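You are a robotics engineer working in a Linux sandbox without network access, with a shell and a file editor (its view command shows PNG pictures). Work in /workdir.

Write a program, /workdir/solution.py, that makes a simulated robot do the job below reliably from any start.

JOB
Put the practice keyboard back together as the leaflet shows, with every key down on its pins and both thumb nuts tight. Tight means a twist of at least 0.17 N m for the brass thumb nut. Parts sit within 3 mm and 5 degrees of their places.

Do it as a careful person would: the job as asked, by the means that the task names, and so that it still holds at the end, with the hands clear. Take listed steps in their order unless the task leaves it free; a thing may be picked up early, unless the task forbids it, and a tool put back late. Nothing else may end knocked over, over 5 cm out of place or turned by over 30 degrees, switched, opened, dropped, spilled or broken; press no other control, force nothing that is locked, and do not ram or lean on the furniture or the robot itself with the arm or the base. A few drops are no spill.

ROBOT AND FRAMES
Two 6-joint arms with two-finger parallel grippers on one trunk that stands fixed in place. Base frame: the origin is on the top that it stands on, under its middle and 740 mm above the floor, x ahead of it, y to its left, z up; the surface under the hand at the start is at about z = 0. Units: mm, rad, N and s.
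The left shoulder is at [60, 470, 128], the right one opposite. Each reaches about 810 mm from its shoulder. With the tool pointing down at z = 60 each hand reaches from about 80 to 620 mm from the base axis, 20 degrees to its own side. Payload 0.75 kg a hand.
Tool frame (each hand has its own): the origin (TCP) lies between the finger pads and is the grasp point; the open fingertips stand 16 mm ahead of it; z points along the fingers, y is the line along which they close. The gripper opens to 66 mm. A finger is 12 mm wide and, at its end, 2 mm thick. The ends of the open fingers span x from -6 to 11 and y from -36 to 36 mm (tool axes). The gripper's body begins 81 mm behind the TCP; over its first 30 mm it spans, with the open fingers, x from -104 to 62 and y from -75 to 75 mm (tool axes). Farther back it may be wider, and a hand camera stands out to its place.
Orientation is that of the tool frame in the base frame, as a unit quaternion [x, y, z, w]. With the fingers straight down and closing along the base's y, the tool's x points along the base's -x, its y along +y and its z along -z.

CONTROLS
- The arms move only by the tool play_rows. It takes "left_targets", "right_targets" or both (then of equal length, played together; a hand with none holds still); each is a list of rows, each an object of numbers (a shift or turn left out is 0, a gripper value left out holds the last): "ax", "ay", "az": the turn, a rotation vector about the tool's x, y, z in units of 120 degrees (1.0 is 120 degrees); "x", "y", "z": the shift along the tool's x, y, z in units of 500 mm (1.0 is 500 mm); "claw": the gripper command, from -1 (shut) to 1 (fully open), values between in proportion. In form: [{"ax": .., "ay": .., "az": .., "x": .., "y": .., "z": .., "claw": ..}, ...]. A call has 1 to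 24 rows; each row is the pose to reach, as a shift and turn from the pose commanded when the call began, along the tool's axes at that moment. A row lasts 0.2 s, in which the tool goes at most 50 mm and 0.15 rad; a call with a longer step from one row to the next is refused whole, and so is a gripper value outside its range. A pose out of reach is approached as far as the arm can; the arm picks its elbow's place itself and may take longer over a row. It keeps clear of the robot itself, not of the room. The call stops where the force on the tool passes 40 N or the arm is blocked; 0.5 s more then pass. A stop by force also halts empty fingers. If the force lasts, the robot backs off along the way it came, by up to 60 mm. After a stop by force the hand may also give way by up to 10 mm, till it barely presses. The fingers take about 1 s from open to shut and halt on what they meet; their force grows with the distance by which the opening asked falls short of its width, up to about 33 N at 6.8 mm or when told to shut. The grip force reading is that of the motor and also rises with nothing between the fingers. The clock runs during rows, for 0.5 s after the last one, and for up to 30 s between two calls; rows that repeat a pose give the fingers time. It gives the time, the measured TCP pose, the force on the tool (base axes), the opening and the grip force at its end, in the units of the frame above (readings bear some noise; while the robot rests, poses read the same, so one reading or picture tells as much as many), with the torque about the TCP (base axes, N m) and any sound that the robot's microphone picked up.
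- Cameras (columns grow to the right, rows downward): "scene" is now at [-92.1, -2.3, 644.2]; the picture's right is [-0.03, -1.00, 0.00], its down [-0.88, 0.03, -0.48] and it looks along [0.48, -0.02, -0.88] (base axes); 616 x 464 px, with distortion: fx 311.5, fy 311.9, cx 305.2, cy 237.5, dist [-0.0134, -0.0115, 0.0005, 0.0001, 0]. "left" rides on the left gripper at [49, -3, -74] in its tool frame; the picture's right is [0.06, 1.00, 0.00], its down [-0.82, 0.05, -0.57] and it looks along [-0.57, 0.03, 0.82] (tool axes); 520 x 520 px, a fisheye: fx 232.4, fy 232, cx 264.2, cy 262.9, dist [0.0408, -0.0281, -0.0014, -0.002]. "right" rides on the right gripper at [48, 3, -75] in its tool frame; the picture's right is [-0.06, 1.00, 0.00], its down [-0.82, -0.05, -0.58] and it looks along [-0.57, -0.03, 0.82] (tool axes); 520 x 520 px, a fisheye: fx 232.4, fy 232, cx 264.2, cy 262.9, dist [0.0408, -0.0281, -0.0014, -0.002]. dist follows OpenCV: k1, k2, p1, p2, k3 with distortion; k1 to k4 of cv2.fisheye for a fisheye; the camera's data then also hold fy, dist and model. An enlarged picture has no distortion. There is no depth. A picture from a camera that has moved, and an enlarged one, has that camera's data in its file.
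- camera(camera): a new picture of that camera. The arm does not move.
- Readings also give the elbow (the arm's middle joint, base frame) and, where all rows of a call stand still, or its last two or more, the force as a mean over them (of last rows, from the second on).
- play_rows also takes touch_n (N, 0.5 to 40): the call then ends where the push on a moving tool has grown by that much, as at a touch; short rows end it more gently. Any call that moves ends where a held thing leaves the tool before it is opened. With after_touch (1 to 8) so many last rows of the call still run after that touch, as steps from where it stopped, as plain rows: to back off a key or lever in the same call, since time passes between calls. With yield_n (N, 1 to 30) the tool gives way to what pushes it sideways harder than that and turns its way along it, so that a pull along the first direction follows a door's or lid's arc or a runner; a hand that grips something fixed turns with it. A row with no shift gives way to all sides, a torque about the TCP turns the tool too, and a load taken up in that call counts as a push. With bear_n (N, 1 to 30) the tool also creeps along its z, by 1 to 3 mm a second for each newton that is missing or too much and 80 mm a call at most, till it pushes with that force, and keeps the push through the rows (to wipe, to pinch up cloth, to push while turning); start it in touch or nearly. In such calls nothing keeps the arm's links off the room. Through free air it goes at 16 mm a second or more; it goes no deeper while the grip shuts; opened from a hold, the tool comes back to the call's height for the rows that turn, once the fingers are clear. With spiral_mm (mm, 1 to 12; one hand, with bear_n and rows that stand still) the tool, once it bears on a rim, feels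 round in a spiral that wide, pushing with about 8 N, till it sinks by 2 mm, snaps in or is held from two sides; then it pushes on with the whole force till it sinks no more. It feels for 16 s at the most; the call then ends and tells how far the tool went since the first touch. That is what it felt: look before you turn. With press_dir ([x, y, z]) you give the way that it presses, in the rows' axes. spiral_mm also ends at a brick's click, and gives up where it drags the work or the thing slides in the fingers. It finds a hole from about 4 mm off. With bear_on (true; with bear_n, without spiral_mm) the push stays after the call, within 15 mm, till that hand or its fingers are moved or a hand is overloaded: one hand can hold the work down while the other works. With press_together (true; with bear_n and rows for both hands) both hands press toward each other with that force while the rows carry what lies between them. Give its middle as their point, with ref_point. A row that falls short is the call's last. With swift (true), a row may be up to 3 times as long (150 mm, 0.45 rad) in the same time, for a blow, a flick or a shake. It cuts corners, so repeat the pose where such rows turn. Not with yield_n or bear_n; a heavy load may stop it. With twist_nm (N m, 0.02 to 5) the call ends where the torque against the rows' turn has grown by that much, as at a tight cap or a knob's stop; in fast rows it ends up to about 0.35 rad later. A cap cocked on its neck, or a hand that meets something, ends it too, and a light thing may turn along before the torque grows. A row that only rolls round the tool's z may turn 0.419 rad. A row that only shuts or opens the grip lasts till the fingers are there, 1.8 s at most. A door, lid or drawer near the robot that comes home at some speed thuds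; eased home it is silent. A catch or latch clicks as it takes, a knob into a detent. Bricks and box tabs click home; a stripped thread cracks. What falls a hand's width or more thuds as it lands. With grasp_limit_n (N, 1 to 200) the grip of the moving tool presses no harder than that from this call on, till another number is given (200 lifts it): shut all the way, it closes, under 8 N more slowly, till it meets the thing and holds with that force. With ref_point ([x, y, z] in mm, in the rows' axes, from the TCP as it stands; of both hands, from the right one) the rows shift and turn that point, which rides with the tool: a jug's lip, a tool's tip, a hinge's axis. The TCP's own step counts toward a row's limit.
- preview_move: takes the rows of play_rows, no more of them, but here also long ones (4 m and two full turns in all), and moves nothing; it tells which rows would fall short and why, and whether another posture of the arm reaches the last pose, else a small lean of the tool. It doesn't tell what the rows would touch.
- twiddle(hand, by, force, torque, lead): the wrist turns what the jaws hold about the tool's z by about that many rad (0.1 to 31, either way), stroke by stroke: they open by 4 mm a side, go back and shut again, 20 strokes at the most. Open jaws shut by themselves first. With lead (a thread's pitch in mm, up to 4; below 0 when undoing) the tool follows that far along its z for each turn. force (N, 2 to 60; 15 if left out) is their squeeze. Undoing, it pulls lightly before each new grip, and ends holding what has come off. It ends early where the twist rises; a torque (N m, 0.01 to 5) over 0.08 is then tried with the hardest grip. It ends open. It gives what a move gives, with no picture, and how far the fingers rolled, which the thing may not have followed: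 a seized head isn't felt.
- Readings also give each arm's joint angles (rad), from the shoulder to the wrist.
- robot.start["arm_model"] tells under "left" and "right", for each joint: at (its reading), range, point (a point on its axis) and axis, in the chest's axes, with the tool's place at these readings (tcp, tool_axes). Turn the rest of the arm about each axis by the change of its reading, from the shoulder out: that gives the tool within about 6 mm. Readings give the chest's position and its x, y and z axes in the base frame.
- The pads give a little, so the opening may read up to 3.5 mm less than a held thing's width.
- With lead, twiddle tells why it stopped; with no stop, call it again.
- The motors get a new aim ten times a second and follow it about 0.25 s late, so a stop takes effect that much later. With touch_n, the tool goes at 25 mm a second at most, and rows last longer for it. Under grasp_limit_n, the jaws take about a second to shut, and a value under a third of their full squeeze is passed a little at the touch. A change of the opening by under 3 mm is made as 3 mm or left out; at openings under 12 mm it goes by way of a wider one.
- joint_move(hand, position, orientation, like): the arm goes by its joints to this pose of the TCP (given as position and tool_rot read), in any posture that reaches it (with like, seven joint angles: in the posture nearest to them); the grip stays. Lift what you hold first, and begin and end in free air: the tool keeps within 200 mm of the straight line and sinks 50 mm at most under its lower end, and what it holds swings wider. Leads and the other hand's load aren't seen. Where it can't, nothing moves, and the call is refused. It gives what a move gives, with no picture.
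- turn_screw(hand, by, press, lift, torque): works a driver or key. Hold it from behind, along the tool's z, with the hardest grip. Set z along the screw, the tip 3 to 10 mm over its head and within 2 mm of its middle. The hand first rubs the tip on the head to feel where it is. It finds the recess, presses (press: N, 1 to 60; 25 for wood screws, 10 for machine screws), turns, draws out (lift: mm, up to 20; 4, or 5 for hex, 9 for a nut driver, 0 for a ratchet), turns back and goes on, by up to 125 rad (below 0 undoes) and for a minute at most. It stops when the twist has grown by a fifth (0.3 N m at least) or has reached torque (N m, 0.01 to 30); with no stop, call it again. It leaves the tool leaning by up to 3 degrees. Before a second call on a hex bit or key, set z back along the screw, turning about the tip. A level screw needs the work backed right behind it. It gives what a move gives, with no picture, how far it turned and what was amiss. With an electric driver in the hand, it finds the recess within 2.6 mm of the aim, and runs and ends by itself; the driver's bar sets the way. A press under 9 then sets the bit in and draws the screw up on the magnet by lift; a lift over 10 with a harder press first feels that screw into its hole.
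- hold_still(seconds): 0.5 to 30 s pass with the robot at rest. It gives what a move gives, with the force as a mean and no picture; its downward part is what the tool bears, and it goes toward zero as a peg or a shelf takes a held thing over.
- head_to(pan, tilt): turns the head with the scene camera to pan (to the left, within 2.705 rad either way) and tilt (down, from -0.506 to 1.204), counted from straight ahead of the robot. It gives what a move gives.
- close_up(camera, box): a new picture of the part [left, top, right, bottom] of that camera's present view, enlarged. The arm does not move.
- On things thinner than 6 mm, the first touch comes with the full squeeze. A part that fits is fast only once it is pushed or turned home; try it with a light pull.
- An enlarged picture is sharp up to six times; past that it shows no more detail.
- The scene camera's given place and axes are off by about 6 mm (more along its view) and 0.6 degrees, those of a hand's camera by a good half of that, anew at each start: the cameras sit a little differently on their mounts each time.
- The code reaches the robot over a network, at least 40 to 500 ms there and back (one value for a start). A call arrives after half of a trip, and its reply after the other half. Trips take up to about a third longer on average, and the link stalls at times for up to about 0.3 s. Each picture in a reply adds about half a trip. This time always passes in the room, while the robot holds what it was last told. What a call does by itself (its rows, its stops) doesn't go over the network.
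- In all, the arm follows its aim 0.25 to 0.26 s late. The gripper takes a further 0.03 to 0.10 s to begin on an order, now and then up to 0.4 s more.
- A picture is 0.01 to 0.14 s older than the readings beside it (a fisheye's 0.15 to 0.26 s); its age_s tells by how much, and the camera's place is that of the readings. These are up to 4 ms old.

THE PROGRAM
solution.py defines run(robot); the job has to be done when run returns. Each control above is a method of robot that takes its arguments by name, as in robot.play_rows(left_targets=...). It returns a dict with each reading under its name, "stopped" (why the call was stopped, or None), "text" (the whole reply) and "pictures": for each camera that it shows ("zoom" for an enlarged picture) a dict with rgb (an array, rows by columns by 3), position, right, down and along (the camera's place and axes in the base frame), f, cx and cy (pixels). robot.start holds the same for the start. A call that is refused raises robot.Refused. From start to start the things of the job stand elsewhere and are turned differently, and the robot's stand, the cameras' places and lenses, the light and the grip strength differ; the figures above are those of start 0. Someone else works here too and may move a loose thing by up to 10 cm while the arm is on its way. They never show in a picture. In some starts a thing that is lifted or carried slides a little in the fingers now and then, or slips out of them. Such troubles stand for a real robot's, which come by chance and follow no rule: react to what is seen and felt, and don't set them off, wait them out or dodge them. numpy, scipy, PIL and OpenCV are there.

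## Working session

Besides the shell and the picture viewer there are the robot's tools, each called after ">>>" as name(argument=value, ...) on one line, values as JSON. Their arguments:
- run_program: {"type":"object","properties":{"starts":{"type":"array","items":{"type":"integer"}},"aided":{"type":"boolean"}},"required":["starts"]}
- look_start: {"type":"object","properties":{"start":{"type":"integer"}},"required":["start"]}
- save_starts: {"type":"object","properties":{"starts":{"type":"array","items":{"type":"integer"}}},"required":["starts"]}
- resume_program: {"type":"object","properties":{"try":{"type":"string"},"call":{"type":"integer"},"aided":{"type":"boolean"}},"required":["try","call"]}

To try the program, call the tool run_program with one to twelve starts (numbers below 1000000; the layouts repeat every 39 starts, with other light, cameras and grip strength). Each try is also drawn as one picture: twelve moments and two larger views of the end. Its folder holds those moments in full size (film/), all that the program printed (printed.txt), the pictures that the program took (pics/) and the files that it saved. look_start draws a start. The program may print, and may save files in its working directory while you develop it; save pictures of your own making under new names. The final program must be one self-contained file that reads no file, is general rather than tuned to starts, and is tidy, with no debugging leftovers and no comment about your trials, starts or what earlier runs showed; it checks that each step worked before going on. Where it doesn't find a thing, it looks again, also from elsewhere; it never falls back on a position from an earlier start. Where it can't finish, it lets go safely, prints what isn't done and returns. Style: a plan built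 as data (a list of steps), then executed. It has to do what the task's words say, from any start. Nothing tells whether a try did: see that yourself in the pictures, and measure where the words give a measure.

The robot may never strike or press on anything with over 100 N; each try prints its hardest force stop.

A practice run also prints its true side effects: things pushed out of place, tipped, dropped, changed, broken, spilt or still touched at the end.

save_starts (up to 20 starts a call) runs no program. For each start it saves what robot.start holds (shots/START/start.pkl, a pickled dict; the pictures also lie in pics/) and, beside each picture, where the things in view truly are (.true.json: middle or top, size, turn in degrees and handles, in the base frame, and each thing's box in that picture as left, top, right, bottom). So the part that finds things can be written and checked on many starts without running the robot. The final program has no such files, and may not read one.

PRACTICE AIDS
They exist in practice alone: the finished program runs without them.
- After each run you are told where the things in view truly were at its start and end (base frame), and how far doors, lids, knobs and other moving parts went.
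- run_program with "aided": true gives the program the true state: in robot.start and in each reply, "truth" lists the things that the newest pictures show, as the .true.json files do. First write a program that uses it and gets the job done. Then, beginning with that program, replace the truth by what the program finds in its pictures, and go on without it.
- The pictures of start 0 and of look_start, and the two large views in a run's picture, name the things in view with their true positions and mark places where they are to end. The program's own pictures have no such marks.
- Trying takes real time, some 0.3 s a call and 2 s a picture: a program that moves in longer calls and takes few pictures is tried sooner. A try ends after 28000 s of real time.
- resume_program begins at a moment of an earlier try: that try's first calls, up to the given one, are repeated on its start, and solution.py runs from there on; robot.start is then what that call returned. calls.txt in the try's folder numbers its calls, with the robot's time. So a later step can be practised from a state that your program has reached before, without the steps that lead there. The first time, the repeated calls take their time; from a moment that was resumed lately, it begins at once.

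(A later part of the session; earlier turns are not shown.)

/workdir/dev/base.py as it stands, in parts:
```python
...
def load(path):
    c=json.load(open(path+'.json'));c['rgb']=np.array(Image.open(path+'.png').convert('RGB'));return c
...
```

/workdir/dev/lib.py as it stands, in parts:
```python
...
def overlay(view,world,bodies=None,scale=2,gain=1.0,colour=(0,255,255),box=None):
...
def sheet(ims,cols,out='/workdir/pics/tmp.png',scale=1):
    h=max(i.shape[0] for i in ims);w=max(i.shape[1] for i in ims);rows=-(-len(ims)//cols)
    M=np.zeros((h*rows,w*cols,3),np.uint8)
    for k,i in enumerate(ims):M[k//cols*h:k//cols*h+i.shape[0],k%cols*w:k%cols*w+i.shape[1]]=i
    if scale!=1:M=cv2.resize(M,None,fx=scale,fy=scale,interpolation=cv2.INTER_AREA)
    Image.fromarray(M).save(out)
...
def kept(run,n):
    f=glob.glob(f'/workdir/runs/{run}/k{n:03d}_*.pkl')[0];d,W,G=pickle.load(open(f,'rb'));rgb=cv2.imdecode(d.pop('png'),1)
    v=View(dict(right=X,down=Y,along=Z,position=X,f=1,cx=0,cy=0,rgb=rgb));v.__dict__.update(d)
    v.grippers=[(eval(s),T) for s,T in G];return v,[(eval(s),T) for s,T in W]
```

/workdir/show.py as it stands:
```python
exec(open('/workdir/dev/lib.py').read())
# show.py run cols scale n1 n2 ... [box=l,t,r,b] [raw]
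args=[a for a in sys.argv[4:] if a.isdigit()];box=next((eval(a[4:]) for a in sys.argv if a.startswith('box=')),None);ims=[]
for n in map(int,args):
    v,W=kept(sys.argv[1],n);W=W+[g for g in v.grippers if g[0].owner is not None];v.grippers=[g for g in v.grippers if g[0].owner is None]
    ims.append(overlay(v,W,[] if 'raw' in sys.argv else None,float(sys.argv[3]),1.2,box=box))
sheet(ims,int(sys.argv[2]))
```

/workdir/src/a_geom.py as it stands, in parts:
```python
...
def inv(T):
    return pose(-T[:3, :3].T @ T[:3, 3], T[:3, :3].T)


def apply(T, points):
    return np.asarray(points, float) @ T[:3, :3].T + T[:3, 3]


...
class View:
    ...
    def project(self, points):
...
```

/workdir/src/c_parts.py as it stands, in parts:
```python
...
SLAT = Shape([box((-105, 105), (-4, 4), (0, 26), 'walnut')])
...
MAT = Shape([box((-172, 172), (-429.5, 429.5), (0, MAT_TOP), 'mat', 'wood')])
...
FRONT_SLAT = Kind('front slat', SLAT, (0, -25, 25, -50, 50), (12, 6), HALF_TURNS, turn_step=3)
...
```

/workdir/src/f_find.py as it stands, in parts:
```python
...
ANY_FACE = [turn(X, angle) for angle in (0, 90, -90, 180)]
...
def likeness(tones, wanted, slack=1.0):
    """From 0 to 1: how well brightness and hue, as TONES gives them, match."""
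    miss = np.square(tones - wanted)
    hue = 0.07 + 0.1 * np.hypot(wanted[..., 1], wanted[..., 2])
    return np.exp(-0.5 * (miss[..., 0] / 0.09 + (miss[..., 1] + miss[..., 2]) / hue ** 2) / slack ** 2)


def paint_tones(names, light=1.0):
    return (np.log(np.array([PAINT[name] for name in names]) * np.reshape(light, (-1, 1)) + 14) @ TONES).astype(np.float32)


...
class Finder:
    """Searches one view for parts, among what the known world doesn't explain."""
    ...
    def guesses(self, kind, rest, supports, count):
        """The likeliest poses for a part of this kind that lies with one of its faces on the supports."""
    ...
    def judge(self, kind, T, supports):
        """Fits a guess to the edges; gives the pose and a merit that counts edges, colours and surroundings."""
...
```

View /workdir/pics/tmp.png

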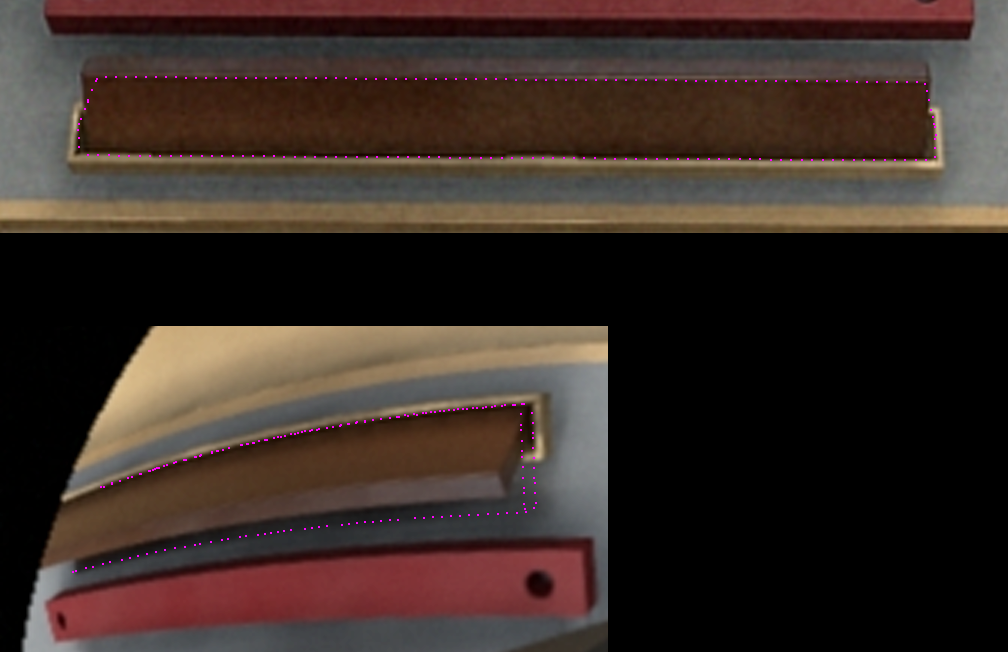

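```bash
cd /workdir; grep -n "found front" runs/029_start56/log.txt | head -2; cat > dev/t1.py <<'E'
exec(open('/workdir/dev/lib.py').read())
ims=[]
for n in (1,267,257):
    v,W=kept('029_start56',n)
    W=[w for w in W if w[0] is not SLAT]
    mat=[w for w in W if w[0] is MAT][0][1]
    f=Finder(v,W);best=(0,None)
    for rest in ANY_FACE[:2]:
      for g in f.guesses(FRONT_SLAT,rest,f.mat,6):
        f.debug=None
        T,m=f.judge(FRONT_SLAT,g,f.mat)
        print(n,apply(inv(mat)@g,SLAT.middle),'->',apply(inv(mat)@T,SLAT.middle),T[2,:3],'%.2f'%m,f.debug and np.array(f.debug))
        if np.linalg.norm(apply(inv(mat)@T,SLAT.middle)[:2]-[-150,0])<20:best=max(best,(m,T),key=first)
    if best[1] is None: continue
    W.append((SLAT,best[1]))
    px=v.project(apply(best[1],SLAT.corners));lo=np.maximum(px.min(0)-25,0);hi=px.max(0)+25
    ims.append(overlay(v,W,[len(W)-1],3,1.5,(255,0,255),box=np.r_[lo,hi]))
sheet(ims,1)
E
python dev/t1.py
```

```text
18: 196 found front slat 0.56 [184.  27.  21.] [0.   0.05 1.  ]
1473:1896 found front slat 0.60 [288. 391.  21.] [-0.01  0.    1.  ]
1 [-151.29    0.44   21.  ] -> [-151.22   -0.39   20.57] [-0.   -0.05  1.  ] 0.54 [  0.68 183.     0.7    0.51   0.89]
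1 [-151.29    0.44   21.  ] -> [-151.28   -0.36   20.71] [-0.    0.05  1.  ] 0.54 [  0.68 182.     0.7    0.51   0.89]
1 [-151.19  -14.56   21.  ] -> [-151.41  -12.9    21.01] [ 0.01 -0.05  1.  ] 0.28 [  0.37 183.     0.67   0.44   0.88]
1 [-151.41   18.44   21.  ] -> [-151.35   18.     20.87] [ 0.   -0.04  1.  ] 0.18 [  0.24 183.     0.65   0.4    0.87]
1 [-151.19  -14.56   21.  ] -> [-151.4   -13.18   20.98] [-0.01  0.05  1.  ] 0.20 [  0.27 181.     0.67   0.44   0.88]
1 [ 239.95 -645.01   13.02] -> [ 240.27 -644.51   12.83] [-0.02 -0.    1.  ] 0.05 [  0.17 117.     0.35   0.32   0.29]
1 [-139.29    0.52   12.  ] -> [-141.6    -0.38   11.38] [ 0.    1.   -0.02] 0.33 [  0.54 182.     0.38   0.19   0.97]
1 [-139.29    0.52   12.  ] -> [-141.72    1.88   11.63] [0.   1.   0.02] 0.33 [  0.54 183.     0.38   0.19   0.97]
1 [ 278.85 -629.75    4.02] -> [ 279.62 -629.16    4.32] [-0.02  1.    0.  ] 0.08 [  0.26 146.     0.18   0.13   0.47]
1 [ 281.95 -644.73    4.02] -> [ 282.11 -638.09    1.29] [ 0.02  1.   -0.  ] 0.06 [  0.21 134.     0.15   0.12   0.44]
1 [ 281.95 -644.73    4.02] -> [ 282.08 -640.36    2.44] [0.03 1.   0.01] 0.05 [  0.21 135.     0.16   0.13   0.38]
1 [ 278.85 -629.75    4.02] -> [ 279.35 -629.26    4.16] [ 0.01  1.   -0.  ] 0.11 [  0.38 147.     0.18   0.14   0.47]
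267 [ 236.95 -645.03   13.02] -> [ 236.29 -645.41   12.82] [-0.02 -0.01  1.  ] 0.04 [  0.16 116.     0.34   0.32   0.21]
267 [ 236.95 -645.03   13.02] -> [ 237.27 -643.8    12.66] [ 0. -0.  1.] 0.05 [  0.17 114.     0.35   0.31   0.23]
267 [ 206.95 -645.23   13.02] -> [ 208.75 -642.09   12.47] [-0.    0.01  1.  ] 0.04 [  0.13 116.     0.37   0.27   0.3 ]
267 [ 257.95 -644.89   13.02] -> [ 256.7  -648.33   13.84] [-0.    0.01  1.  ] 0.05 [  0.2  114.     0.35   0.33   0.2 ]
267 [ 254.95 -644.91   13.02] -> [ 255.08 -642.19   11.92] [ 0.01 -0.01  1.  ] 0.06 [  0.2  120.     0.34   0.31   0.23]
267 [ 209.95 -645.21   13.02] -> [ 210.74 -643.65   12.71] [-0.01 -0.    1.  ] 0.05 [  0.15 112.     0.36   0.28   0.26]
267 [-170.15  588.33    4.03] -> [-166.9   589.89    5.34] [0.02 1.   0.  ] 0.04 [ 0.11 82.    0.2   0.13  0.78]
267 [-170.17  591.33    4.03] -> [-164.9   591.96    5.51] [-0.02  1.   -0.  ] 0.03 [ 0.12 86.    0.18  0.07  0.75]
267 [-179.05  573.27    4.03] -> [-175.71  572.91    4.67] [-0.  1.  0.] 0.05 [ 0.13 87.    0.2   0.17  0.79]
267 [ 317.95 -644.5     4.01] -> [ 316.6  -643.9     3.15] [ 0.02  1.   -0.  ] 0.04 [  0.19 150.     0.15   0.16   0.23]
267 [ 317.95 -644.5     4.01] -> [ 318.87 -646.37    5.32] [0.04 1.   0.  ] 0.04 [  0.23 169.     0.16   0.15   0.22]
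267 [-187.96  558.21    4.03] -> [-186.68  563.04    6.24] [-0.05  1.    0.  ] 0.00 [ 0.16 67.    0.13 -0.05  0.78]
257 [-34.58 502.21  13.02] -> [-39.63 492.55  17.4 ] [-0.04  0.    1.  ] 0.14 [ 0.23 22.    0.55  0.47  0.7 ]
257 [-34.62 508.21  13.02] -> [-40.25 499.28  17.35] [ 0.04 -0.    1.  ] 0.18 [ 0.25 22.    0.7   0.61  0.7 ]
257 [-34.68 517.21  13.02] -> [-38.59 507.87  17.05] [-0.03  0.    1.  ] 0.20 [ 0.3  18.    0.59  0.51  0.71]
257 [-51.68 364.1   21.  ] -> [-52.03 364.51  21.22] [-0. -0.  1.] 0.47 [ 0.6  14.    0.69  0.56  0.9 ]
257 [-37.49 487.19  13.02] -> [-41.37 477.43  18.4 ] [-0.06  0.    1.  ] 0.14 [ 0.21 23.    0.6   0.51  0.74]
257 [-48.58 349.12  21.  ] -> [-48.01 349.94  21.78] [ 0.01 -0.    1.  ] 0.00 None
257 [-39.74 373.18  12.  ] -> [-41.99 374.06  12.  ] [-0.  1. -0.] 0.18 [ 0.26 29.    0.49  0.42  0.92]
257 [-36.95 406.2   12.  ] -> [-37.82 406.12  11.64] [ 0.  1. -0.] 0.14 [ 0.2  30.    0.55  0.42  0.88]
257 [-36.95 406.2   12.  ] -> [-37.91 406.15  11.64] [0. 1. 0.] 0.11 [ 0.16 32.    0.57  0.42  0.88]
257 [-34.11 430.21  12.  ] -> [-36.78 430.66  11.08] [-0.07  1.    0.02] 0.09 [ 0.15 34.    0.42  0.37  0.85]
257 [-28.19 442.25   4.02] -> [-36.52 431.51  10.88] [-0.07  1.    0.  ] 0.09 [ 0.15 35.    0.42  0.37  0.85]
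257 [-34.11 430.21  12.  ] -> [-35.74 430.63  11.37] [ 0.06  1.   -0.02] 0.09 [ 0.14 35.    0.45  0.32  0.85]
```

View /workdir/pics/tmp.png

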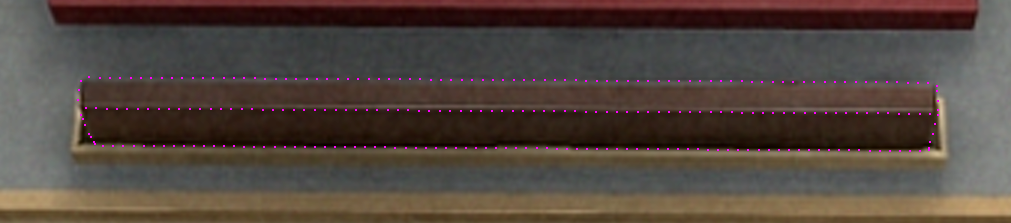

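```bash
cd /workdir; cat > dev/t1.py <<'E'
exec(open('/workdir/dev/lib.py').read())
ims=[]
for n in (267,257):
    v,W=kept('029_start56',n)
    W=[w for w in W if w[0] is not SLAT]
    mat=[w for w in W if w[0] is MAT][0][1]
    f=Finder(v,W)
    c=(v.project(apply(mat,(-150,60 if n==257 else 0,20)))/f.cell).astype(int)
    if n==267:
        for r in range(c[1]-14,c[1]+14,2):print(r,v.rgb[r*f.cell,c[0]*f.cell],f.tones[r,c[0]],'plain %.2f expl %.2f taken %d'%(f.plain[r,c[0]],f.explained[r,c[0]],f.taken[r,c[0]]),[round(float(likeness(f.tones[r,c[0]],paint_tones(['walnut'],l)[0],1.9)),2) for l in (1,.52)])
        print(paint_tones(['walnut']),paint_tones(['walnut'],.52))
    e=(f.explained*255).astype(np.uint8);e=cv2.resize(np.dstack([e]*3),None,fx=520/e.shape[0],fy=520/e.shape[0]);ims.append(e)
g=f.depth<130
im=np.clip(v.rgb*2.,0,255).astype(np.uint8);im[cv2.morphologyEx(g.astype(np.uint8),cv2.MORPH_GRADIENT,np.ones((2,2)))>0]=(255,0,255)
sheet([ims[0],np.hstack([ims[1],im])],1)
E
python dev/t1.py
```

```text
234 [20  9  7] [3.59 0.35 0.01] plain 0.04 expl 0.62 taken 1 [0.17, 0.5]
236 [36 38 38] [ 4.1  -0.01 -0.02] plain 0.00 expl 0.01 taken 0 [0.19, 0.32]
238 [45 39 37] [4.18 0.12 0.02] plain 0.35 expl 0.35 taken 0 [0.53, 0.73]
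240 [52 46 45] [4.25 0.14 0.02] plain 0.52 expl 0.52 taken 0 [0.62, 0.74]
242 [39 23 15] [3.84 0.36 0.25] plain 0.00 expl 0.00 taken 0 [0.31, 0.53]
244 [43 28 17] [3.92 0.33 0.29] plain 0.00 expl 0.00 taken 0 [0.34, 0.51]
246 [40 25 12] [3.83 0.36 0.37] plain 0.00 expl 0.30 taken 0 [0.16, 0.25]
248 [45 27 16] [3.9  0.38 0.32] plain 0.00 expl 0.40 taken 1 [0.25, 0.35]
250 [44 27 17] [3.91 0.37 0.28] plain 0.01 expl 0.01 taken 0 [0.31, 0.45]
252 [39 24 14] [3.81 0.35 0.3 ] plain 0.00 expl 0.00 taken 0 [0.24, 0.41]
254 [28 17  5] [3.85 0.28 0.34] plain 0.00 expl 0.00 taken 0 [0.24, 0.4]
256 [59 49 32] [4.31 0.16 0.28] plain 0.05 expl 0.51 taken 1 [0.58, 0.53]
258 [52 52 47] [4.33 0.03 0.08] plain 0.02 expl 0.71 taken 1 [0.44, 0.47]
260 [51 52 52] [ 4.36  0.   -0.01] plain 0.01 expl 0.16 taken 0 [0.3, 0.32]
[[4.55 0.25 0.13]] [[4.03 0.22 0.11]]
```

View /workdir/pics/tmp.png

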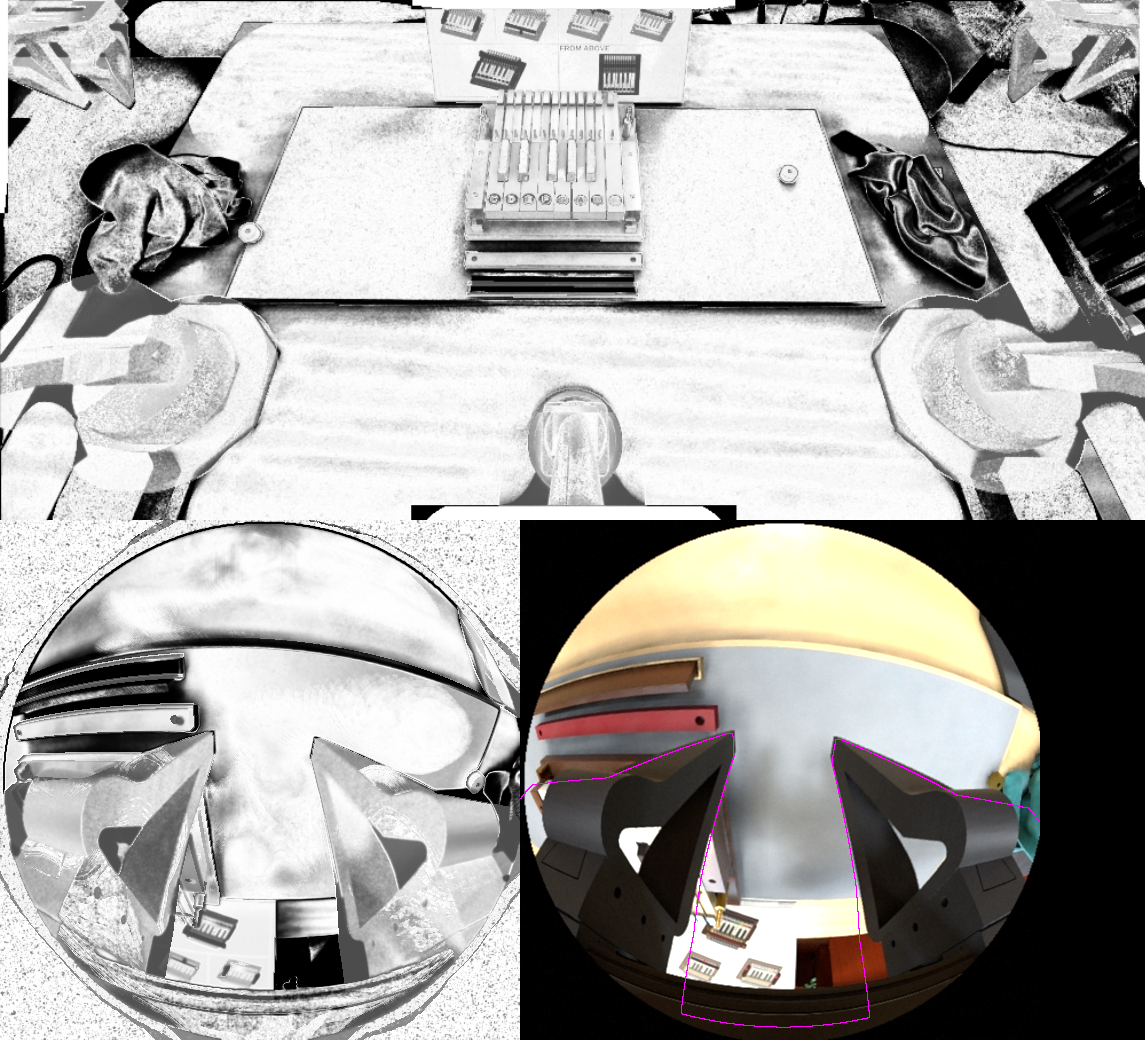

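```bash
cd /workdir; W=175 ./tr 029_start74 812 1100 "glide\|  frame \|travel\|sight black\|sight cheek\|sight thumb\|sight red\|sight front\|top C" | head -50
```

```text
812 STOP left stopped in row 8 (left hand): the held thing left the tool; the commanded pose is now the measured one ['t: 594.9', 'stopped in row 8 (left hand): the held thin
812 TROUBLE seating the white key B Trouble('the left arm was stopped: stopped in row 8 (left hand): the held thing left the tool; the commanded pose is now the measured one'
813 grip left 0 0.0 21.8 None [k078] [k079] [k080] [k081] [k082] [k083] [k084] [k085] [k086] [k087] [k088] [k089]
828 found white key B 0.72 [381. 195. 21.] [0.03 0.01 1. ] [k090]
828 == seating the white key B t 600.3 call 309
829 route white key B 10.3 [('left', array([-62., 0., 11.]), array([ 0.5, -0. , -0.9]), 0)]
837 grip left 47.4 47.6 0.0 None
838 sight white key B 0.73 190 [-6.77 -4.35 7.58 -0.24 0.31 -2.62] [k091]
839 grip left 30.4 30.4 0.1 None
843 sight white key B 0.76 205 [ 0.04 -0.08 0.33 -1.18 -0.2 -0.05] [k092]
850 grip left 0 11.3 28.9 None
855 sight white key B 0.71 189 [-0.85 1.62 0.48 -1.83 -0.24 -0.09] [k093]
855 route white key B 21.5 [('left', array([-60., 0., 11.]), array([ 0.5, 0. , -0.9]), 0), ('right', array([-28., -5., 10.]), array([ 0., -1., -0.]), 0), ('left', array
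867 grip right 55.0 55.1 0.1 None
868 sight white key B 0.57 70 [-1.09 -1.5 -0.44 -0.33 0.23 0.11] [k094]
869 grip right 38.0 38.3 0.0 None
874 sight white key B 0.51 72 [ 0.37 0.41 -0.49 -0.1 -0.03 0.14] [k095]
880 grip right 0 19.4 29.0 None
882 grip left 30.4 30.2 0.1 None
891 sight white key B 0.16 100 [-0.29 0.7 -1.05 -0.14 -0.13 0.04] [k096]
891 sight white key B 0.80 89 [-0.66 0.54 -1.4 -0.14 -0.34 -0.2 ] [k097]
891 route white key B 13.9 [('right', array([-28., -3., 10.]), array([ 0., -1., 0.]), 0), ('left', array([-62., 0., 11.]), array([ 0.5, -0. , -0.9]), 0)]
899 grip left 47.4 47.3 0.1 None
900 sight white key B 0.71 157 [-0.59 0.16 -3.51 -0.3 0.13 -0.33] [k098]
902 grip left 30.4 30.2 0.0 None
907 sight white key B 0.69 180 [-0.42 -0.53 -0.67 -0.16 0.21 -0.2 ] [k099]
914 grip left 0 17.7 29.0 None
916 grip left 30.4 30.2 0.0 None
919 TROUBLE seating the white key B Trouble('the fingers missed the white key B') 
920 grip right 0 19.4 29.1 None [k100] [k101] [k102] [k103] [k104] [k105] [k106] [k107] [k108] [k109] [k110] [k111] [k112]
964 grip right 38.0 38.3 0.3 None
965 == seating the white key B t 738.6 call 374
966 route white key B 15.1 [('right', array([-28., -1., 10.]), array([ 0., -1., -0.]), 0), ('left', array([-62., 0., 11.]), array([ 0.5, -0. , -0.9]), 0)]
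967 grip right 55.0 55.4 0.0 None
968 sight white key B 0.96 161 [ 2.04 0.19 1.72 -0.43 -0.13 0.54] [k113]
969 grip right 38.0 38.3 0.1 None
972 sight white key B 0.97 168 [ 0.06 -0.41 0.19 0.21 -0.04 0.03] [k114]
978 grip right 0 19.4 28.8 None
983 sight white key B 0.14 186 [ 0. -0.36 -0.45 0.62 -0.13 -0.07] [k115]
983 sight white key B 0.14 185 [-0. -0.21 -0.49 0.6 -0.18 -0.06] [k116]
983 sight white key B 0.17 201 [-0.16 1.76 0.65 1.74 -0.03 0.04] [k117]
984 route white key B 13.8 [('right', array([-29., -0., 10.]), array([-0., -1., -0.]), 0), ('left', array([-62., 0., 11.]), array([ 0.5, -0. , -0.9]), 0)]
999 grip left 47.4 47.3 0.0 None
1000 sight white key B 0.70 157 [ 0.64 0.87 -3.09 -0.8 0.38 -0.02] [k120]
1002 grip left 30.4 30.2 0.1 None
1007 sight white key B 0.68 185 [-0.66 0.42 -0.15 -0.31 0.32 -0.26] [k121]
1013 grip left 0 18.8 28.6 None
1014 grip left 30.4 31.0 0.2 None
1017 TROUBLE seating the white key B Trouble('the fingers missed the white key B') 
```

```bash
cd /workdir; W=150 ./tr 029_start56 1102 1620 "glide\|  frame \|travel\|sight cheek\|sight thumb\|sight red\|sight front\| at \|grip" | awk 'NR<14 || $1>1410' | head -52
```

```text
1102 STOP left stopped in row 9 (left hand): the held thing left the tool; the commanded pose is now the measured one ['t: 816.8', 'stopped in row 9 (
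1102 TROUBLE seating the black key D sharp Trouble('the left arm was stopped: stopped in row 9 (left hand): the held thing left the tool; the commande
1112 sight black key 0.83 245 [ 0.02 -0.03 -0.04 0.07 0.08 0.05] [k113]
1112 sight black key 0.87 241 [ 0.05 -0.03 -0.07 0.13 -0.02 0.06] [k114]
1112 sight black key 0.84 240 [-0.08 -0. -0.01 -0.02 -0.2 0.04] [k115] [k116] [k117] [k118] [k119] [k120] [k121] [k122]
1117 sight black key 0.14 127 [-1.38 1.66 -3.37 -0.05 9.99 1.51] [k125]
1117 sight black key 0.13 128 [-8. 2.01 -0.74 -0.17 -1.28 1.59] [k127]
1117 sight black key 0.25 140 [11.74 4.34 -0.75 -0.5 -6.22 0.42] [k129]
1117 sight black key 0.16 113 [-0.01 1.73 0.76 -0.82 -2.43 1.75] [k131]
1117 sight black key 0.15 137 [-4.44 4.87 0.8 -1.13 -1.21 2.35] [k132]
1118 sight black key 0.14 88 [-0.41 2.58 -0.22 0.07 -0.31 1.05] [k133]
1118 sight black key 0.11 109 [-0.22 2.85 0.51 -0.44 2.72 0.17] [k138]
1416 sight black key 0.69 173 [ 0.24 -0.21 -0.13 0.64 -0.6 0.69] [k176]
1416 route black key A sharp 0.0 [('left', array([-40., 0., 24.]), array([ 0.3, -0. , -1. ]), 0)]
1419 STOP left stopped in row 5 (left hand): the held thing left the tool; the commanded pose is now the measured one ['t: 1085.8', 'heard: thud', 'st
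1419 TROUBLE seating the black key A sharp Trouble('the left arm was stopped: stopped in row 5 (left hand): the held thing left the tool; the commande [k177] [k178] [k179] [k180] [k181] [k182] [k183]
1476 == seating the black key A sharp t 1089.7 call 598 [k184]
1549 TROUBLE seating the black key A sharp Trouble('a pose is out of the reach of the left arm')  [k185] [k186] [k187] [k188] [k189] [k190]
1583 found black key 0.61 [146. 253. 21.] [-0.06 0.13 0.99] [k191]
1583 == seating the black key A sharp t 1089.7 call 614
1584 route black key A sharp 3.3 [('left', array([-40., 0., 24.]), array([ 0.3, -0. , -1. ]), 0)]
1595 sight black key 0.74 181 [ 1.69 2.44 -0.48 -0.08 -0.17 0.13] [k192]
1600 sight black key 0.79 176 [ 0.01 0.35 -0.79 0.04 -0.36 -0.11] [k193]
1610 sight black key 0.67 171 [ 0.08 -0.37 -0.62 0.67 -0.78 0.38] [k194]
1610 route black key A sharp 0.0 [('left', array([-40., 0., 24.]), array([ 0.3, -0. , -1. ]), 0)]
1620 sight black key 0.68 139 [-0.18 -0.06 0.02 -0.54 -0.28 0.23] [k195]
1620 seen [ 4.89 -0.28 65.57 4.9 -1.36 64.99]
```

```bash
cd /workdir; python show.py 029_start74 3 1.25 93 99 121; awk '$1+0>=907 && $1+0<=916' runs/029_start74/log.txt | cut -c1-150;  W=175 ./tr 029_start74 1017 1160 "glide\|  frame \|travel\|sight \| at " | head -20
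```

```text
 907   sight white key B 0.69 180 [-0.42 -0.53 -0.67 -0.16  0.21 -0.2 ]
 907     [k099]
 909   glide left None [ 0.16  0.78 -0.08  0.08 -0.31 -0.15] [ 0. -2.  3. -9. -0.  3.] F [-1.0, 4.2, -0.2]
 911   glide left None [ 0.74 -0.56  0.16  0.22 -0.32 -0.21] [-1.  2. -4.  0.  3. -9.] F [-1.0, 4.7, 0.3]
 912   glide left 0 [ 1.07 -0.66  0.02 -0.24 -0.3   0.03] [ -1.   2.   1. -21.  -5.  18.] F [-0.3, 1.9, 1.2]
 914   grip left 0 17.7 29.0 None
 916   grip left 30.4 30.2 0.0 None

1017 TROUBLE seating the white key B Trouble('the fingers missed the white key B') 
1018 grip right 0 19.4 28.7 None [k122] [k123] [k124] [k125] [k126] [k127] [k128] [k129] [k130] [k131] [k132] [k133] [k134] [k135]
1042 == seating the white key B t 806.5 call 415
1042 route white key B 13.7 [('right', array([-30., -0., 10.]), array([-0., -1., 0.]), 0), ('left', array([-62., 0., 11.]), array([ 0.5, -0. , -0.9]), 0)]
1056 grip left 47.4 47.8 0.0 None [k136]
1059 grip left 30.4 31.0 0.0 None [k137]
1070 grip left 0 11.3 29.2 None
1071 grip right 38.0 38.3 0.0 None [k138]
1081 route white key B 4.1 [('left', array([-61., 0., 11.]), array([ 0.5, 0. , -0.9]), 0)] [k139] [k140]
1097 seen [-7.09 -3.63 46.86 -6.4 -2.69 58.81] [k141]
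1101 seen [-1.55 -1.92 42.33 -1.54 -0.97 43.38] [k142]
1112 seen [-0.65 -0.39 34.61 -0.65 -0.04 34.26] [k143]
1141 seen [-1.29 0.32 2.31 -1.29 0.7 2.54]
1147 grip left 18.4 18.3 0.0 None
1151 grip left 50 50.2 0.1 None [k144] [k145]
1154 SEATED white key B 0.74 [-0.72 -0.06 -0.13 -0.72 -0.51 -0.12]
1154 == seating the white key top C t 905.1 call 463
1154 route white key top C 3.4 [('right', array([-40., 0., 13.]), array([ 0., 0., -1.]), 0)]
```

View /workdir/pics/tmp.png

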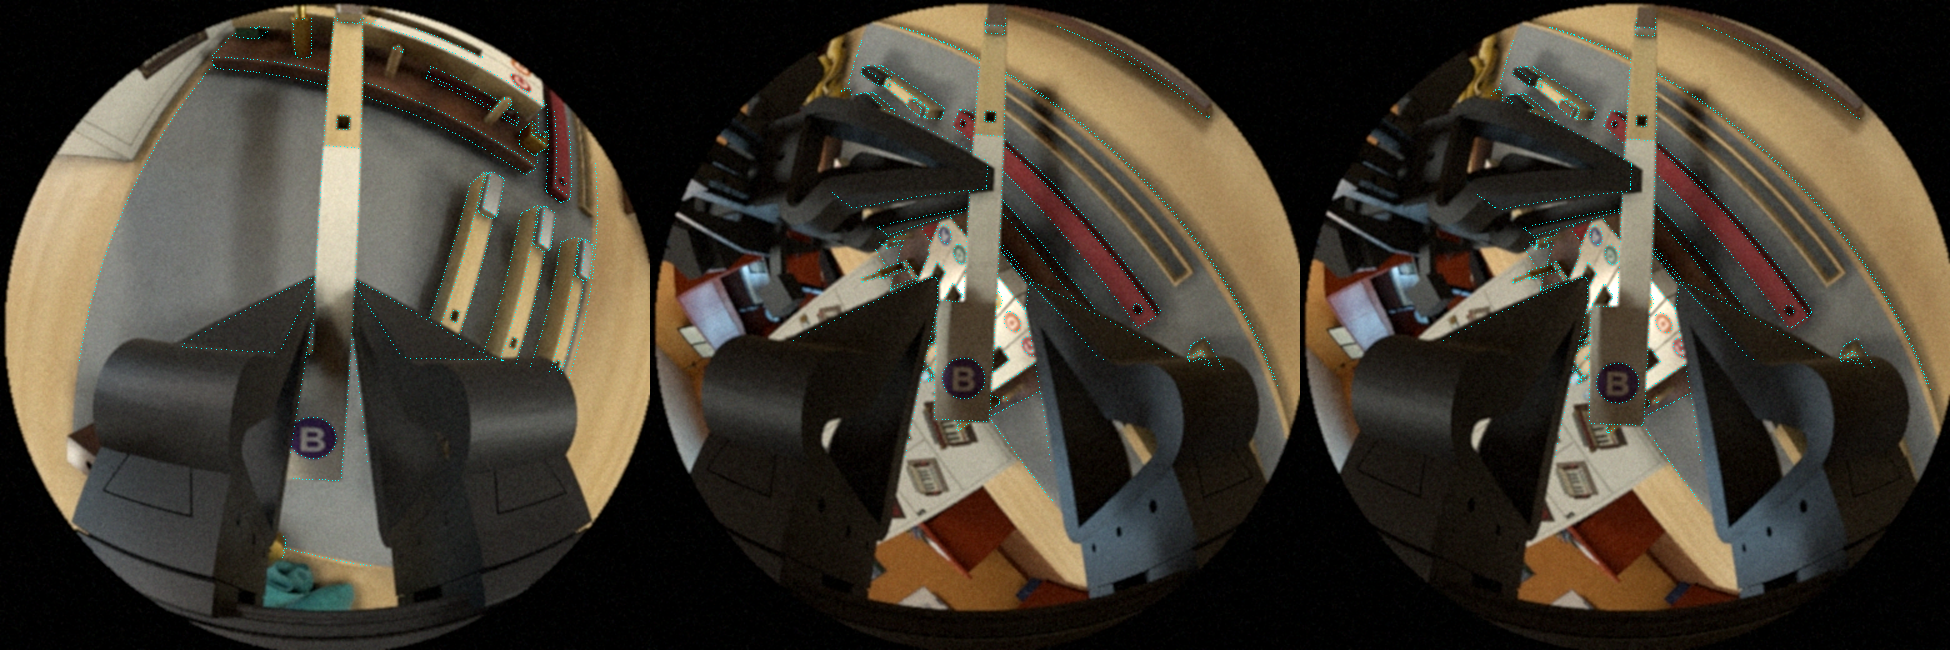

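```bash
cd /workdir; cat nutlog; for r in 029_start39 029_start40 029_start74; do echo "## $r"; awk '/== tightening/{f=1} f' runs/$r/log.txt | grep "==\|stroke\|pull\|NUT\|TROUBLE" | awk '$2=="pull"{printf " %s",$4;next} $2=="stroke"{printf "\n stroke %s at %s tw %s |",$3,$4,$5;next} $2=="NUT"{printf " h=%s",$3;next} {printf "\n%s",substr($0,1,90)}'; echo; done
```

```text
#!/bin/bash
python - "$@" <<'P'
import sys,re
for run in sys.argv[1:]:
    print('#####',run);out=''
    on=False
    for l in open(f'/workdir/runs/{run}/log.txt'):
        w=l.split()
        if 'found thumb' in l: print(' '.join(w))
        if '==' in l: on='nut' in l
        if not on or len(w)<2: continue
        t=re.sub(r'\s+',' ',l.strip())
        if w[1]=='==': out+='\n'+t+'\n  '
        elif w[1]=='TROUBLE': out+='\n  '+t[:130]
        elif w[1]=='seen' or w[1]=='SEATED': out+=w[1][:2]+t[t.index('['):].replace('[ ','[')+' '
        elif w[1]=='NUT': out+='\n  h'+w[2]+' '+re.sub(r'(\.\d)\d',r'\1',t[t.index('['):])+' '
        elif w[1]=='stroke': out+=t[t.index('stroke')+6:].replace('False','-')
        elif w[1]=='pull': out+=' '+w[3]
        elif w[1]=='route': out+='R'+w[5]+' '
    print(out)
P
## 029_start39

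2210 == tightening the left thumb nut t 1735.6 call 1015 h=6.99
 stroke False at 2.70 tw 0.07 | h=6.06
 stroke False at 2.70 tw 0.07 | h=5.00
 stroke False at 2.70 tw 0.11 | h=4.55
 stroke False at 2.70 tw 0.11 | h=3.44
 stroke False at 2.70 tw 0.1 | h=2.54
 stroke False at 2.70 tw 0.1 | h=1.87
 stroke False at 2.70 tw 0.11 | h=0.76
 stroke True at -2.31 tw -0.1 | 0.08 0.22 0.27 0.33 0.29 h=0.93
2493 == tightening the right thumb nut t 1878.5 call 1104 h=6.77
 stroke False at 2.70 tw 0.07 |
2536 TROUBLE tightening the right thumb nut Trouble('the frame is not where it was') 
2549 == tightening the right thumb nut t 1924.2 call 1132 h=5.95
 stroke False at 2.70 tw 0.08 | h=4.37
 stroke False at 2.70 tw 0.1 | h=2.99
 stroke False at 2.70 tw 0.12 | h=2.10
 stroke False at 2.70 tw 0.09 | h=1.26
 stroke False at 2.70 tw 0.08 | h=1.17
 stroke False at 2.70 tw 0.19 | 0.11 0.14 0.19 0.25 0.25 0.06 0.07
2865 TROUBLE tightening the right thumb nut Trouble('the frame is not where it was') 
2885 == tightening the right thumb nut t 2068.2 call 1217 h=0.97
 stroke True at -1.99 tw -0.03 | 0.27 0.27 0.31 h=0.82
## 029_start40

1931 == tightening the left thumb nut t 1555.1 call 903 h=6.50
 stroke False at 2.70 tw 0.1 | h=5.84
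 stroke False at 2.70 tw 0.08 | h=5.11
 stroke False at 2.70 tw 0.14 | h=4.43
 stroke False at 2.70 tw 0.08 | h=3.07
 stroke False at 2.70 tw 0.09 | h=2.46
 stroke False at 2.70 tw 0.09 | h=1.51
 stroke False at 2.70 tw 0.26 | 0.24 0.26 0.29 0.32 h=0.64
2147 == tightening the right thumb nut t 1691.7 call 983 h=6.81
 stroke False at 2.70 tw 0.08 | h=5.82
 stroke False at 2.70 tw 0.05 | h=5.19
 stroke False at 2.70 tw 0.08 | h=3.55
 stroke False at 2.70 tw 0.1 | h=3.71
 stroke False at 2.70 tw 0.08 | h=1.73
 stroke False at 2.70 tw 0.04 | h=1.26
 stroke True at 2.17 tw -0.04 | 0.31 0.33 0.31 h=1.09
## 029_start74

2076 == tightening the left thumb nut t 1680.0 call 936 h=7.20
 stroke False at 2.70 tw 0.1 | h=6.16
 stroke False at 2.70 tw 0.11 | h=5.28
 stroke False at 2.70 tw 0.07 | h=4.21
 stroke False at 2.70 tw 0.05 | h=3.52
 stroke False at 2.70 tw 0.11 | h=2.41
 stroke False at 2.70 tw 0.06 | h=1.78
 stroke False at 2.70 tw 0.18 | 0.05 0.16 0.17 0.16 0.17 0.24 0.19 0.24 0.22 0.20 0.21 0.03 0.18
2385 TROUBLE tightening the left thumb nut Trouble('the frame is not where it was') 
2403 == tightening the left thumb nut t 1830.2 call 1028 h=0.97
 stroke True at -2.35 tw -0.04 | 0.24 0.25 0.31 0.30 h=0.66
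2463 == tightening the right thumb nut t 1867.5 call 1051 h=6.47
 stroke False at 2.70 tw 0.1 | h=5.90
 stroke False at 2.70 tw 0.09 | h=5.01
 stroke False at 2.70 tw 0.04 | h=4.17
 stroke False at 2.70 tw 0.04 | h=3.28
 stroke False at 2.70 tw 0.09 | h=2.50
 stroke False at 2.70 tw 0.07 | h=1.57
 stroke False at 2.70 tw 0.16 | h=0.93
 stroke True at -2.49 tw -0.03 | 0.22 0.23 0.27 0.26 0.28 0.32 h=1.03
```

```bash
cd /workdir; cat src/e_kin.py | sed -n 1,79p; awk '$1+0>=2500 && $1+0<=2549' runs/029_start39/log.txt | cut -c1-150;  awk '$1+0>=2845 && $1+0<=2885' runs/029_start39/log.txt | grep -v "glide" | cut -c1-150
```

```text
# -------------------------------------------------------------- kinematics

JOINTS = [0, 1, 3, 4, 5, 6]
DOWN = np.diag([-1.0, 1.0, -1.0])


def about_y(angle):
    c, s = np.cos(angle), np.sin(angle)
    return np.array([[c, 0, s], [0, 1, 0], [-s, 0, c]])


def about_z(angle):
    c, s = np.cos(angle), np.sin(angle)
    return np.array([[c, -s, 0], [s, c, 0], [0, 0, 1]])


class Chain:
    """Kinematics of one arm as its motors read it: waist, shoulder, elbow, forearm roll, wrist and roll."""

    def __init__(self, start, side):
        model = start['arm_model'][side]
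        points, at = np.array(model['point'])[JOINTS], np.array(model['at'])[JOINTS]
        self.side, self.sign = side, 1 if side == 'left' else -1
        self.range = np.array(model['range'])[JOINTS]
        self.shoulder = points[1] + start['chest position']
        self.upper, self.fore, self.hand = np.linalg.norm(np.diff([*points[[1, 2, 4]], model['tcp']], axis=0), axis=1)
        rise = points[2] - points[1]
        self.crook = np.arctan2(rise @ about_z(-self.sign * at[0])[:, 0], rise[2]) - at[1]

    def forward(self, q):
        """The tool's pose, and the points and axes of the joints."""
        waist = about_z(-self.sign * q[0])
        elbow = self.shoulder + self.upper * (waist @ about_y(q[1] + self.crook))[:, 2]
        fore = waist @ about_y(q[1] + q[2]) @ about_z(-self.sign * q[3])
        wrist = elbow + self.fore * fore[:, 2]
        R = fore @ about_y(q[4]) @ about_z(-self.sign * q[5])
        points = np.array([self.shoulder, self.shoulder, elbow, wrist, wrist, wrist])
        axes = np.array([-self.sign * Z, waist[:, 1], waist[:, 1], -self.sign * fore[:, 2], fore[:, 1], -self.sign * R[:, 2]])
        return pose(wrist + self.hand * R[:, 2], R), points, axes

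    def pose(self, q):
        return self.forward(q)[0]

    def jacobian(self, q):
        T, points, axes = self.forward(q)
        return T, np.vstack([np.cross(axes, T[:3, 3] - points).T, axes.T])

    def solve(self, T, near=None):
        """Joint angles for a tool pose with the elbow up and the wrist bent down, or None beyond reach."""
        to_wrist = T[:3, 3] - self.hand * T[:3, 2] - self.shoulder
        span = np.linalg.norm(to_wrist)
        cos = (span ** 2 - self.upper ** 2 - self.fore ** 2) / (2 * self.upper * self.fore)
        if abs(cos) > 1:
            return None
        bend, swing = np.arccos(cos), np.arctan2(to_wrist[1], to_wrist[0])
        lean = np.arccos(to_wrist[2] / span) - np.arctan2(self.fore * np.sin(bend), self.upper + self.fore * cos)
        W = (about_z(swing) @ about_y(lean + bend)).T @ T[:3, :3]
        q = np.array([-self.sign * swing, lean - self.crook, bend + self.crook, -self.sign * np.arctan2(W[1, 2], W[0, 2]),
                      np.arccos(np.clip(W[2, 2], -1, 1)), -self.sign * np.arctan2(W[2, 1], -W[2, 0])])
        if near is not None:
            q[[3, 5]] += 2 * np.pi * np.rint((near - q)[[3, 5]] / (2 * np.pi))
        return q

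    def room(self, q):
        """How far in rad the joints are from a limit, a straight elbow or a straight wrist."""
        if q is None:
            return -1.0
        return min(np.min(q - self.range[:, 0]), np.min(self.range[:, 1] - q), q[2] - self.crook, q[4] - 0.15)

    def angles(self, reply):
        """Joint angles from a reading, sharpened by the finer reading of the tool's place."""
        q = np.array(reply[self.side + '_joint angles'])[JOINTS]
        T, J = self.jacobian(q)
        seen = pose(reply[self.side + '_position'], Rotation.from_quat(reply[self.side + '_tool_rot']).as_matrix())
        weight = np.r_[[1 / 0.1] * 3, [1 / 0.0007] * 3]
        A = np.vstack([J * weight[:, None], np.eye(6) / 0.0004])
        return q + np.linalg.lstsq(A, np.r_[step_between(T, seen) * weight, np.zeros(6)], rcond=None)[0]


2501   grip right 37.0 37.2 0.2 None
2502   glide right None [-0.55 -0.23  0.15  0.1  -0.2  -0.06] [ 1. -5.  7. -1. -6.  2.] F [-0.5, -0.8, 0.8]
2503   frame 0.56 0.46 178 [-0.95 -0.82 -0.64 -0.07 -0.02  0.14]
2504   frame 0.67 0.74 519 [ 1.11  0.79 -0.07 -0.24  0.26  0.21]
2504   sight thumb nut 0.54 102 [ 0.4   0.16  0.77  0.01 -0.01 -0.  ]
2504     [k339]
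2504     [k340]
2504  NUT 6.77 [ 0.16  0.41 29.86  0.1  -0.2  -0.06] [401.75 -73.74  -0.77]
2506   glide right None [ 1.35 -1.2  -0.28  0.12 -0.26  0.11] [-3. -2.  5. -1. -7. -5.] F [1.4, 0.4, 1.2]
2507   glide right None [-0.46 -0.25 -0.97  0.09 -0.17 -0.26] [ 0. -3.  9. -1. -9.  5.] F [0.7, -0.1, 2.1]
2508   glide right None [ 0.59 -0.83 -0.53 -0.3  -0.12 -0.09] [ 0.  1. -0. -6.  1.  3.] F [-0.1, 0.6, 1.7]
2510   grip right 19.5 23.0 19.0 None
2528   stroke False 2.70 0.07 21.6 14.4 [1.4, 0.7, -0.2]
2533   grip right 34.0 33.7 0.0 None
2536 register failed 0.20
2536     [k341]
2536 TROUBLE tightening the right thumb nut Trouble('the frame is not where it was') 
2538   glide right None [ 0.25 -0.33  2.43 -0.19  0.07  0.28] [ -0.   1. -10.  -2.  12.  -5.] F [-1.4, 0.4, -2.3]
2538   travel right [ 280. -470.  280.] via 2 margin 7.0 q [ 0.04 -0.44  1.84 -0.04  1.73 -0.01]
2547   frame 0.66 0.72 384 [-0.45  0.23 -0.21 -0.15  0.14 -0.16]
2549     [k342]
2549 == tightening the right thumb nut t 1924.2 call 1132
2549   travel right [ 432. -180.  149.] via 2 margin 7.0 q [ 0.69  0.42  1.26 -0.04  1.45 -2.7 ]
2845   pull 2.836 0.07 20.2
2850   grip right 34.0 34.3 0.1 None
2865 register failed 0.14
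2865     [k355]
2865 TROUBLE tightening the right thumb nut Trouble('the frame is not where it was') 
2872   travel right [ 280. -470.  280.] via 2 margin 7.0 q [ 0.04 -0.44  1.84 -0.04  1.73 -0.01]
2883   frame 0.74 0.71 395 [-0.34  0.48 -0.29  0.04 -0.1  -0.11]
2885     [k356]
2885 == tightening the right thumb nut t 2068.2 call 1217
2885   travel right [ 460. -175.  144.] via 2 margin 7.0 q [ 0.66  0.52  1.11 -0.04  1.49 -2.7 ]
```

```bash
cd /workdir; python show.py 029_start39 3 1.2 339 341 355; awk '$1+0>=2800 && $1+0<=2850' runs/029_start39/log.txt | grep -v "glide" | cut -c1-150;  awk '$1+0>=2330 && $1+0<=2403' runs/029_start74/log.txt | grep -v "glide" | cut -c1-150; python -c "
import pickle;s=pickle.load(open('shots/0/start.pkl','rb'));print(s['arm_model']['left']['range'])"
```

```text
2816   stroke False 2.70 0.19 21.1 11.9 [5.5, 4.0, -3.5]
2822   grip right 0 20.7 31.7 None
2828   pull 2.716 0.11 20.7
2831   pull 2.736 0.14 20.6
2833   pull 2.756 0.19 20.6
2836   pull 2.776 0.25 20.7
2839   pull 2.796 0.25 20.7
2842   pull 2.816 0.06 20.6
2845   pull 2.836 0.07 20.2
2850   grip right 34.0 34.3 0.1 None
2333   pull 2.792 0.17 20.6
2336   pull 2.812 0.24 20.9
2340   pull 2.832 0.19 20.9
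2344   pull 2.852 0.24 20.9
2348   pull 2.872 0.22 20.9
2352   pull 2.892 0.20 20.9
2356   pull 2.912 0.21 20.9
2359   pull 2.932 0.03 20.3
2363   pull 2.952 0.18 20.3
2369   grip left 34.0 34.2 0.0 None
2385 register failed 0.14
2385     [k299]
2385 TROUBLE tightening the left thumb nut Trouble('the frame is not where it was') 
2392   travel left [280. 470. 280.] via 2 margin 7.0 q [-0.04 -0.47  1.84 -0.03  1.74 -0.04]
2401   frame 0.68 0.73 374 [-0.29 -0.13  0.24 -0.07 -0.54 -0.05]
2403     [k300]
2403 == tightening the left thumb nut t 1830.2 call 1028
2403   travel left [456.  53. 146.] via 2 margin 7.0 q [ 0.82  0.85  0.51 -0.03  1.73  2.7 ]
[[-3.05433, 3.05433], [-1.81514, 1.22173], [0.0, 0.0], [0.03491, 3.10669], [-3.05433, 3.05433], [-1.8326, 2.19911], [-3.05433, 3.05433]]
```

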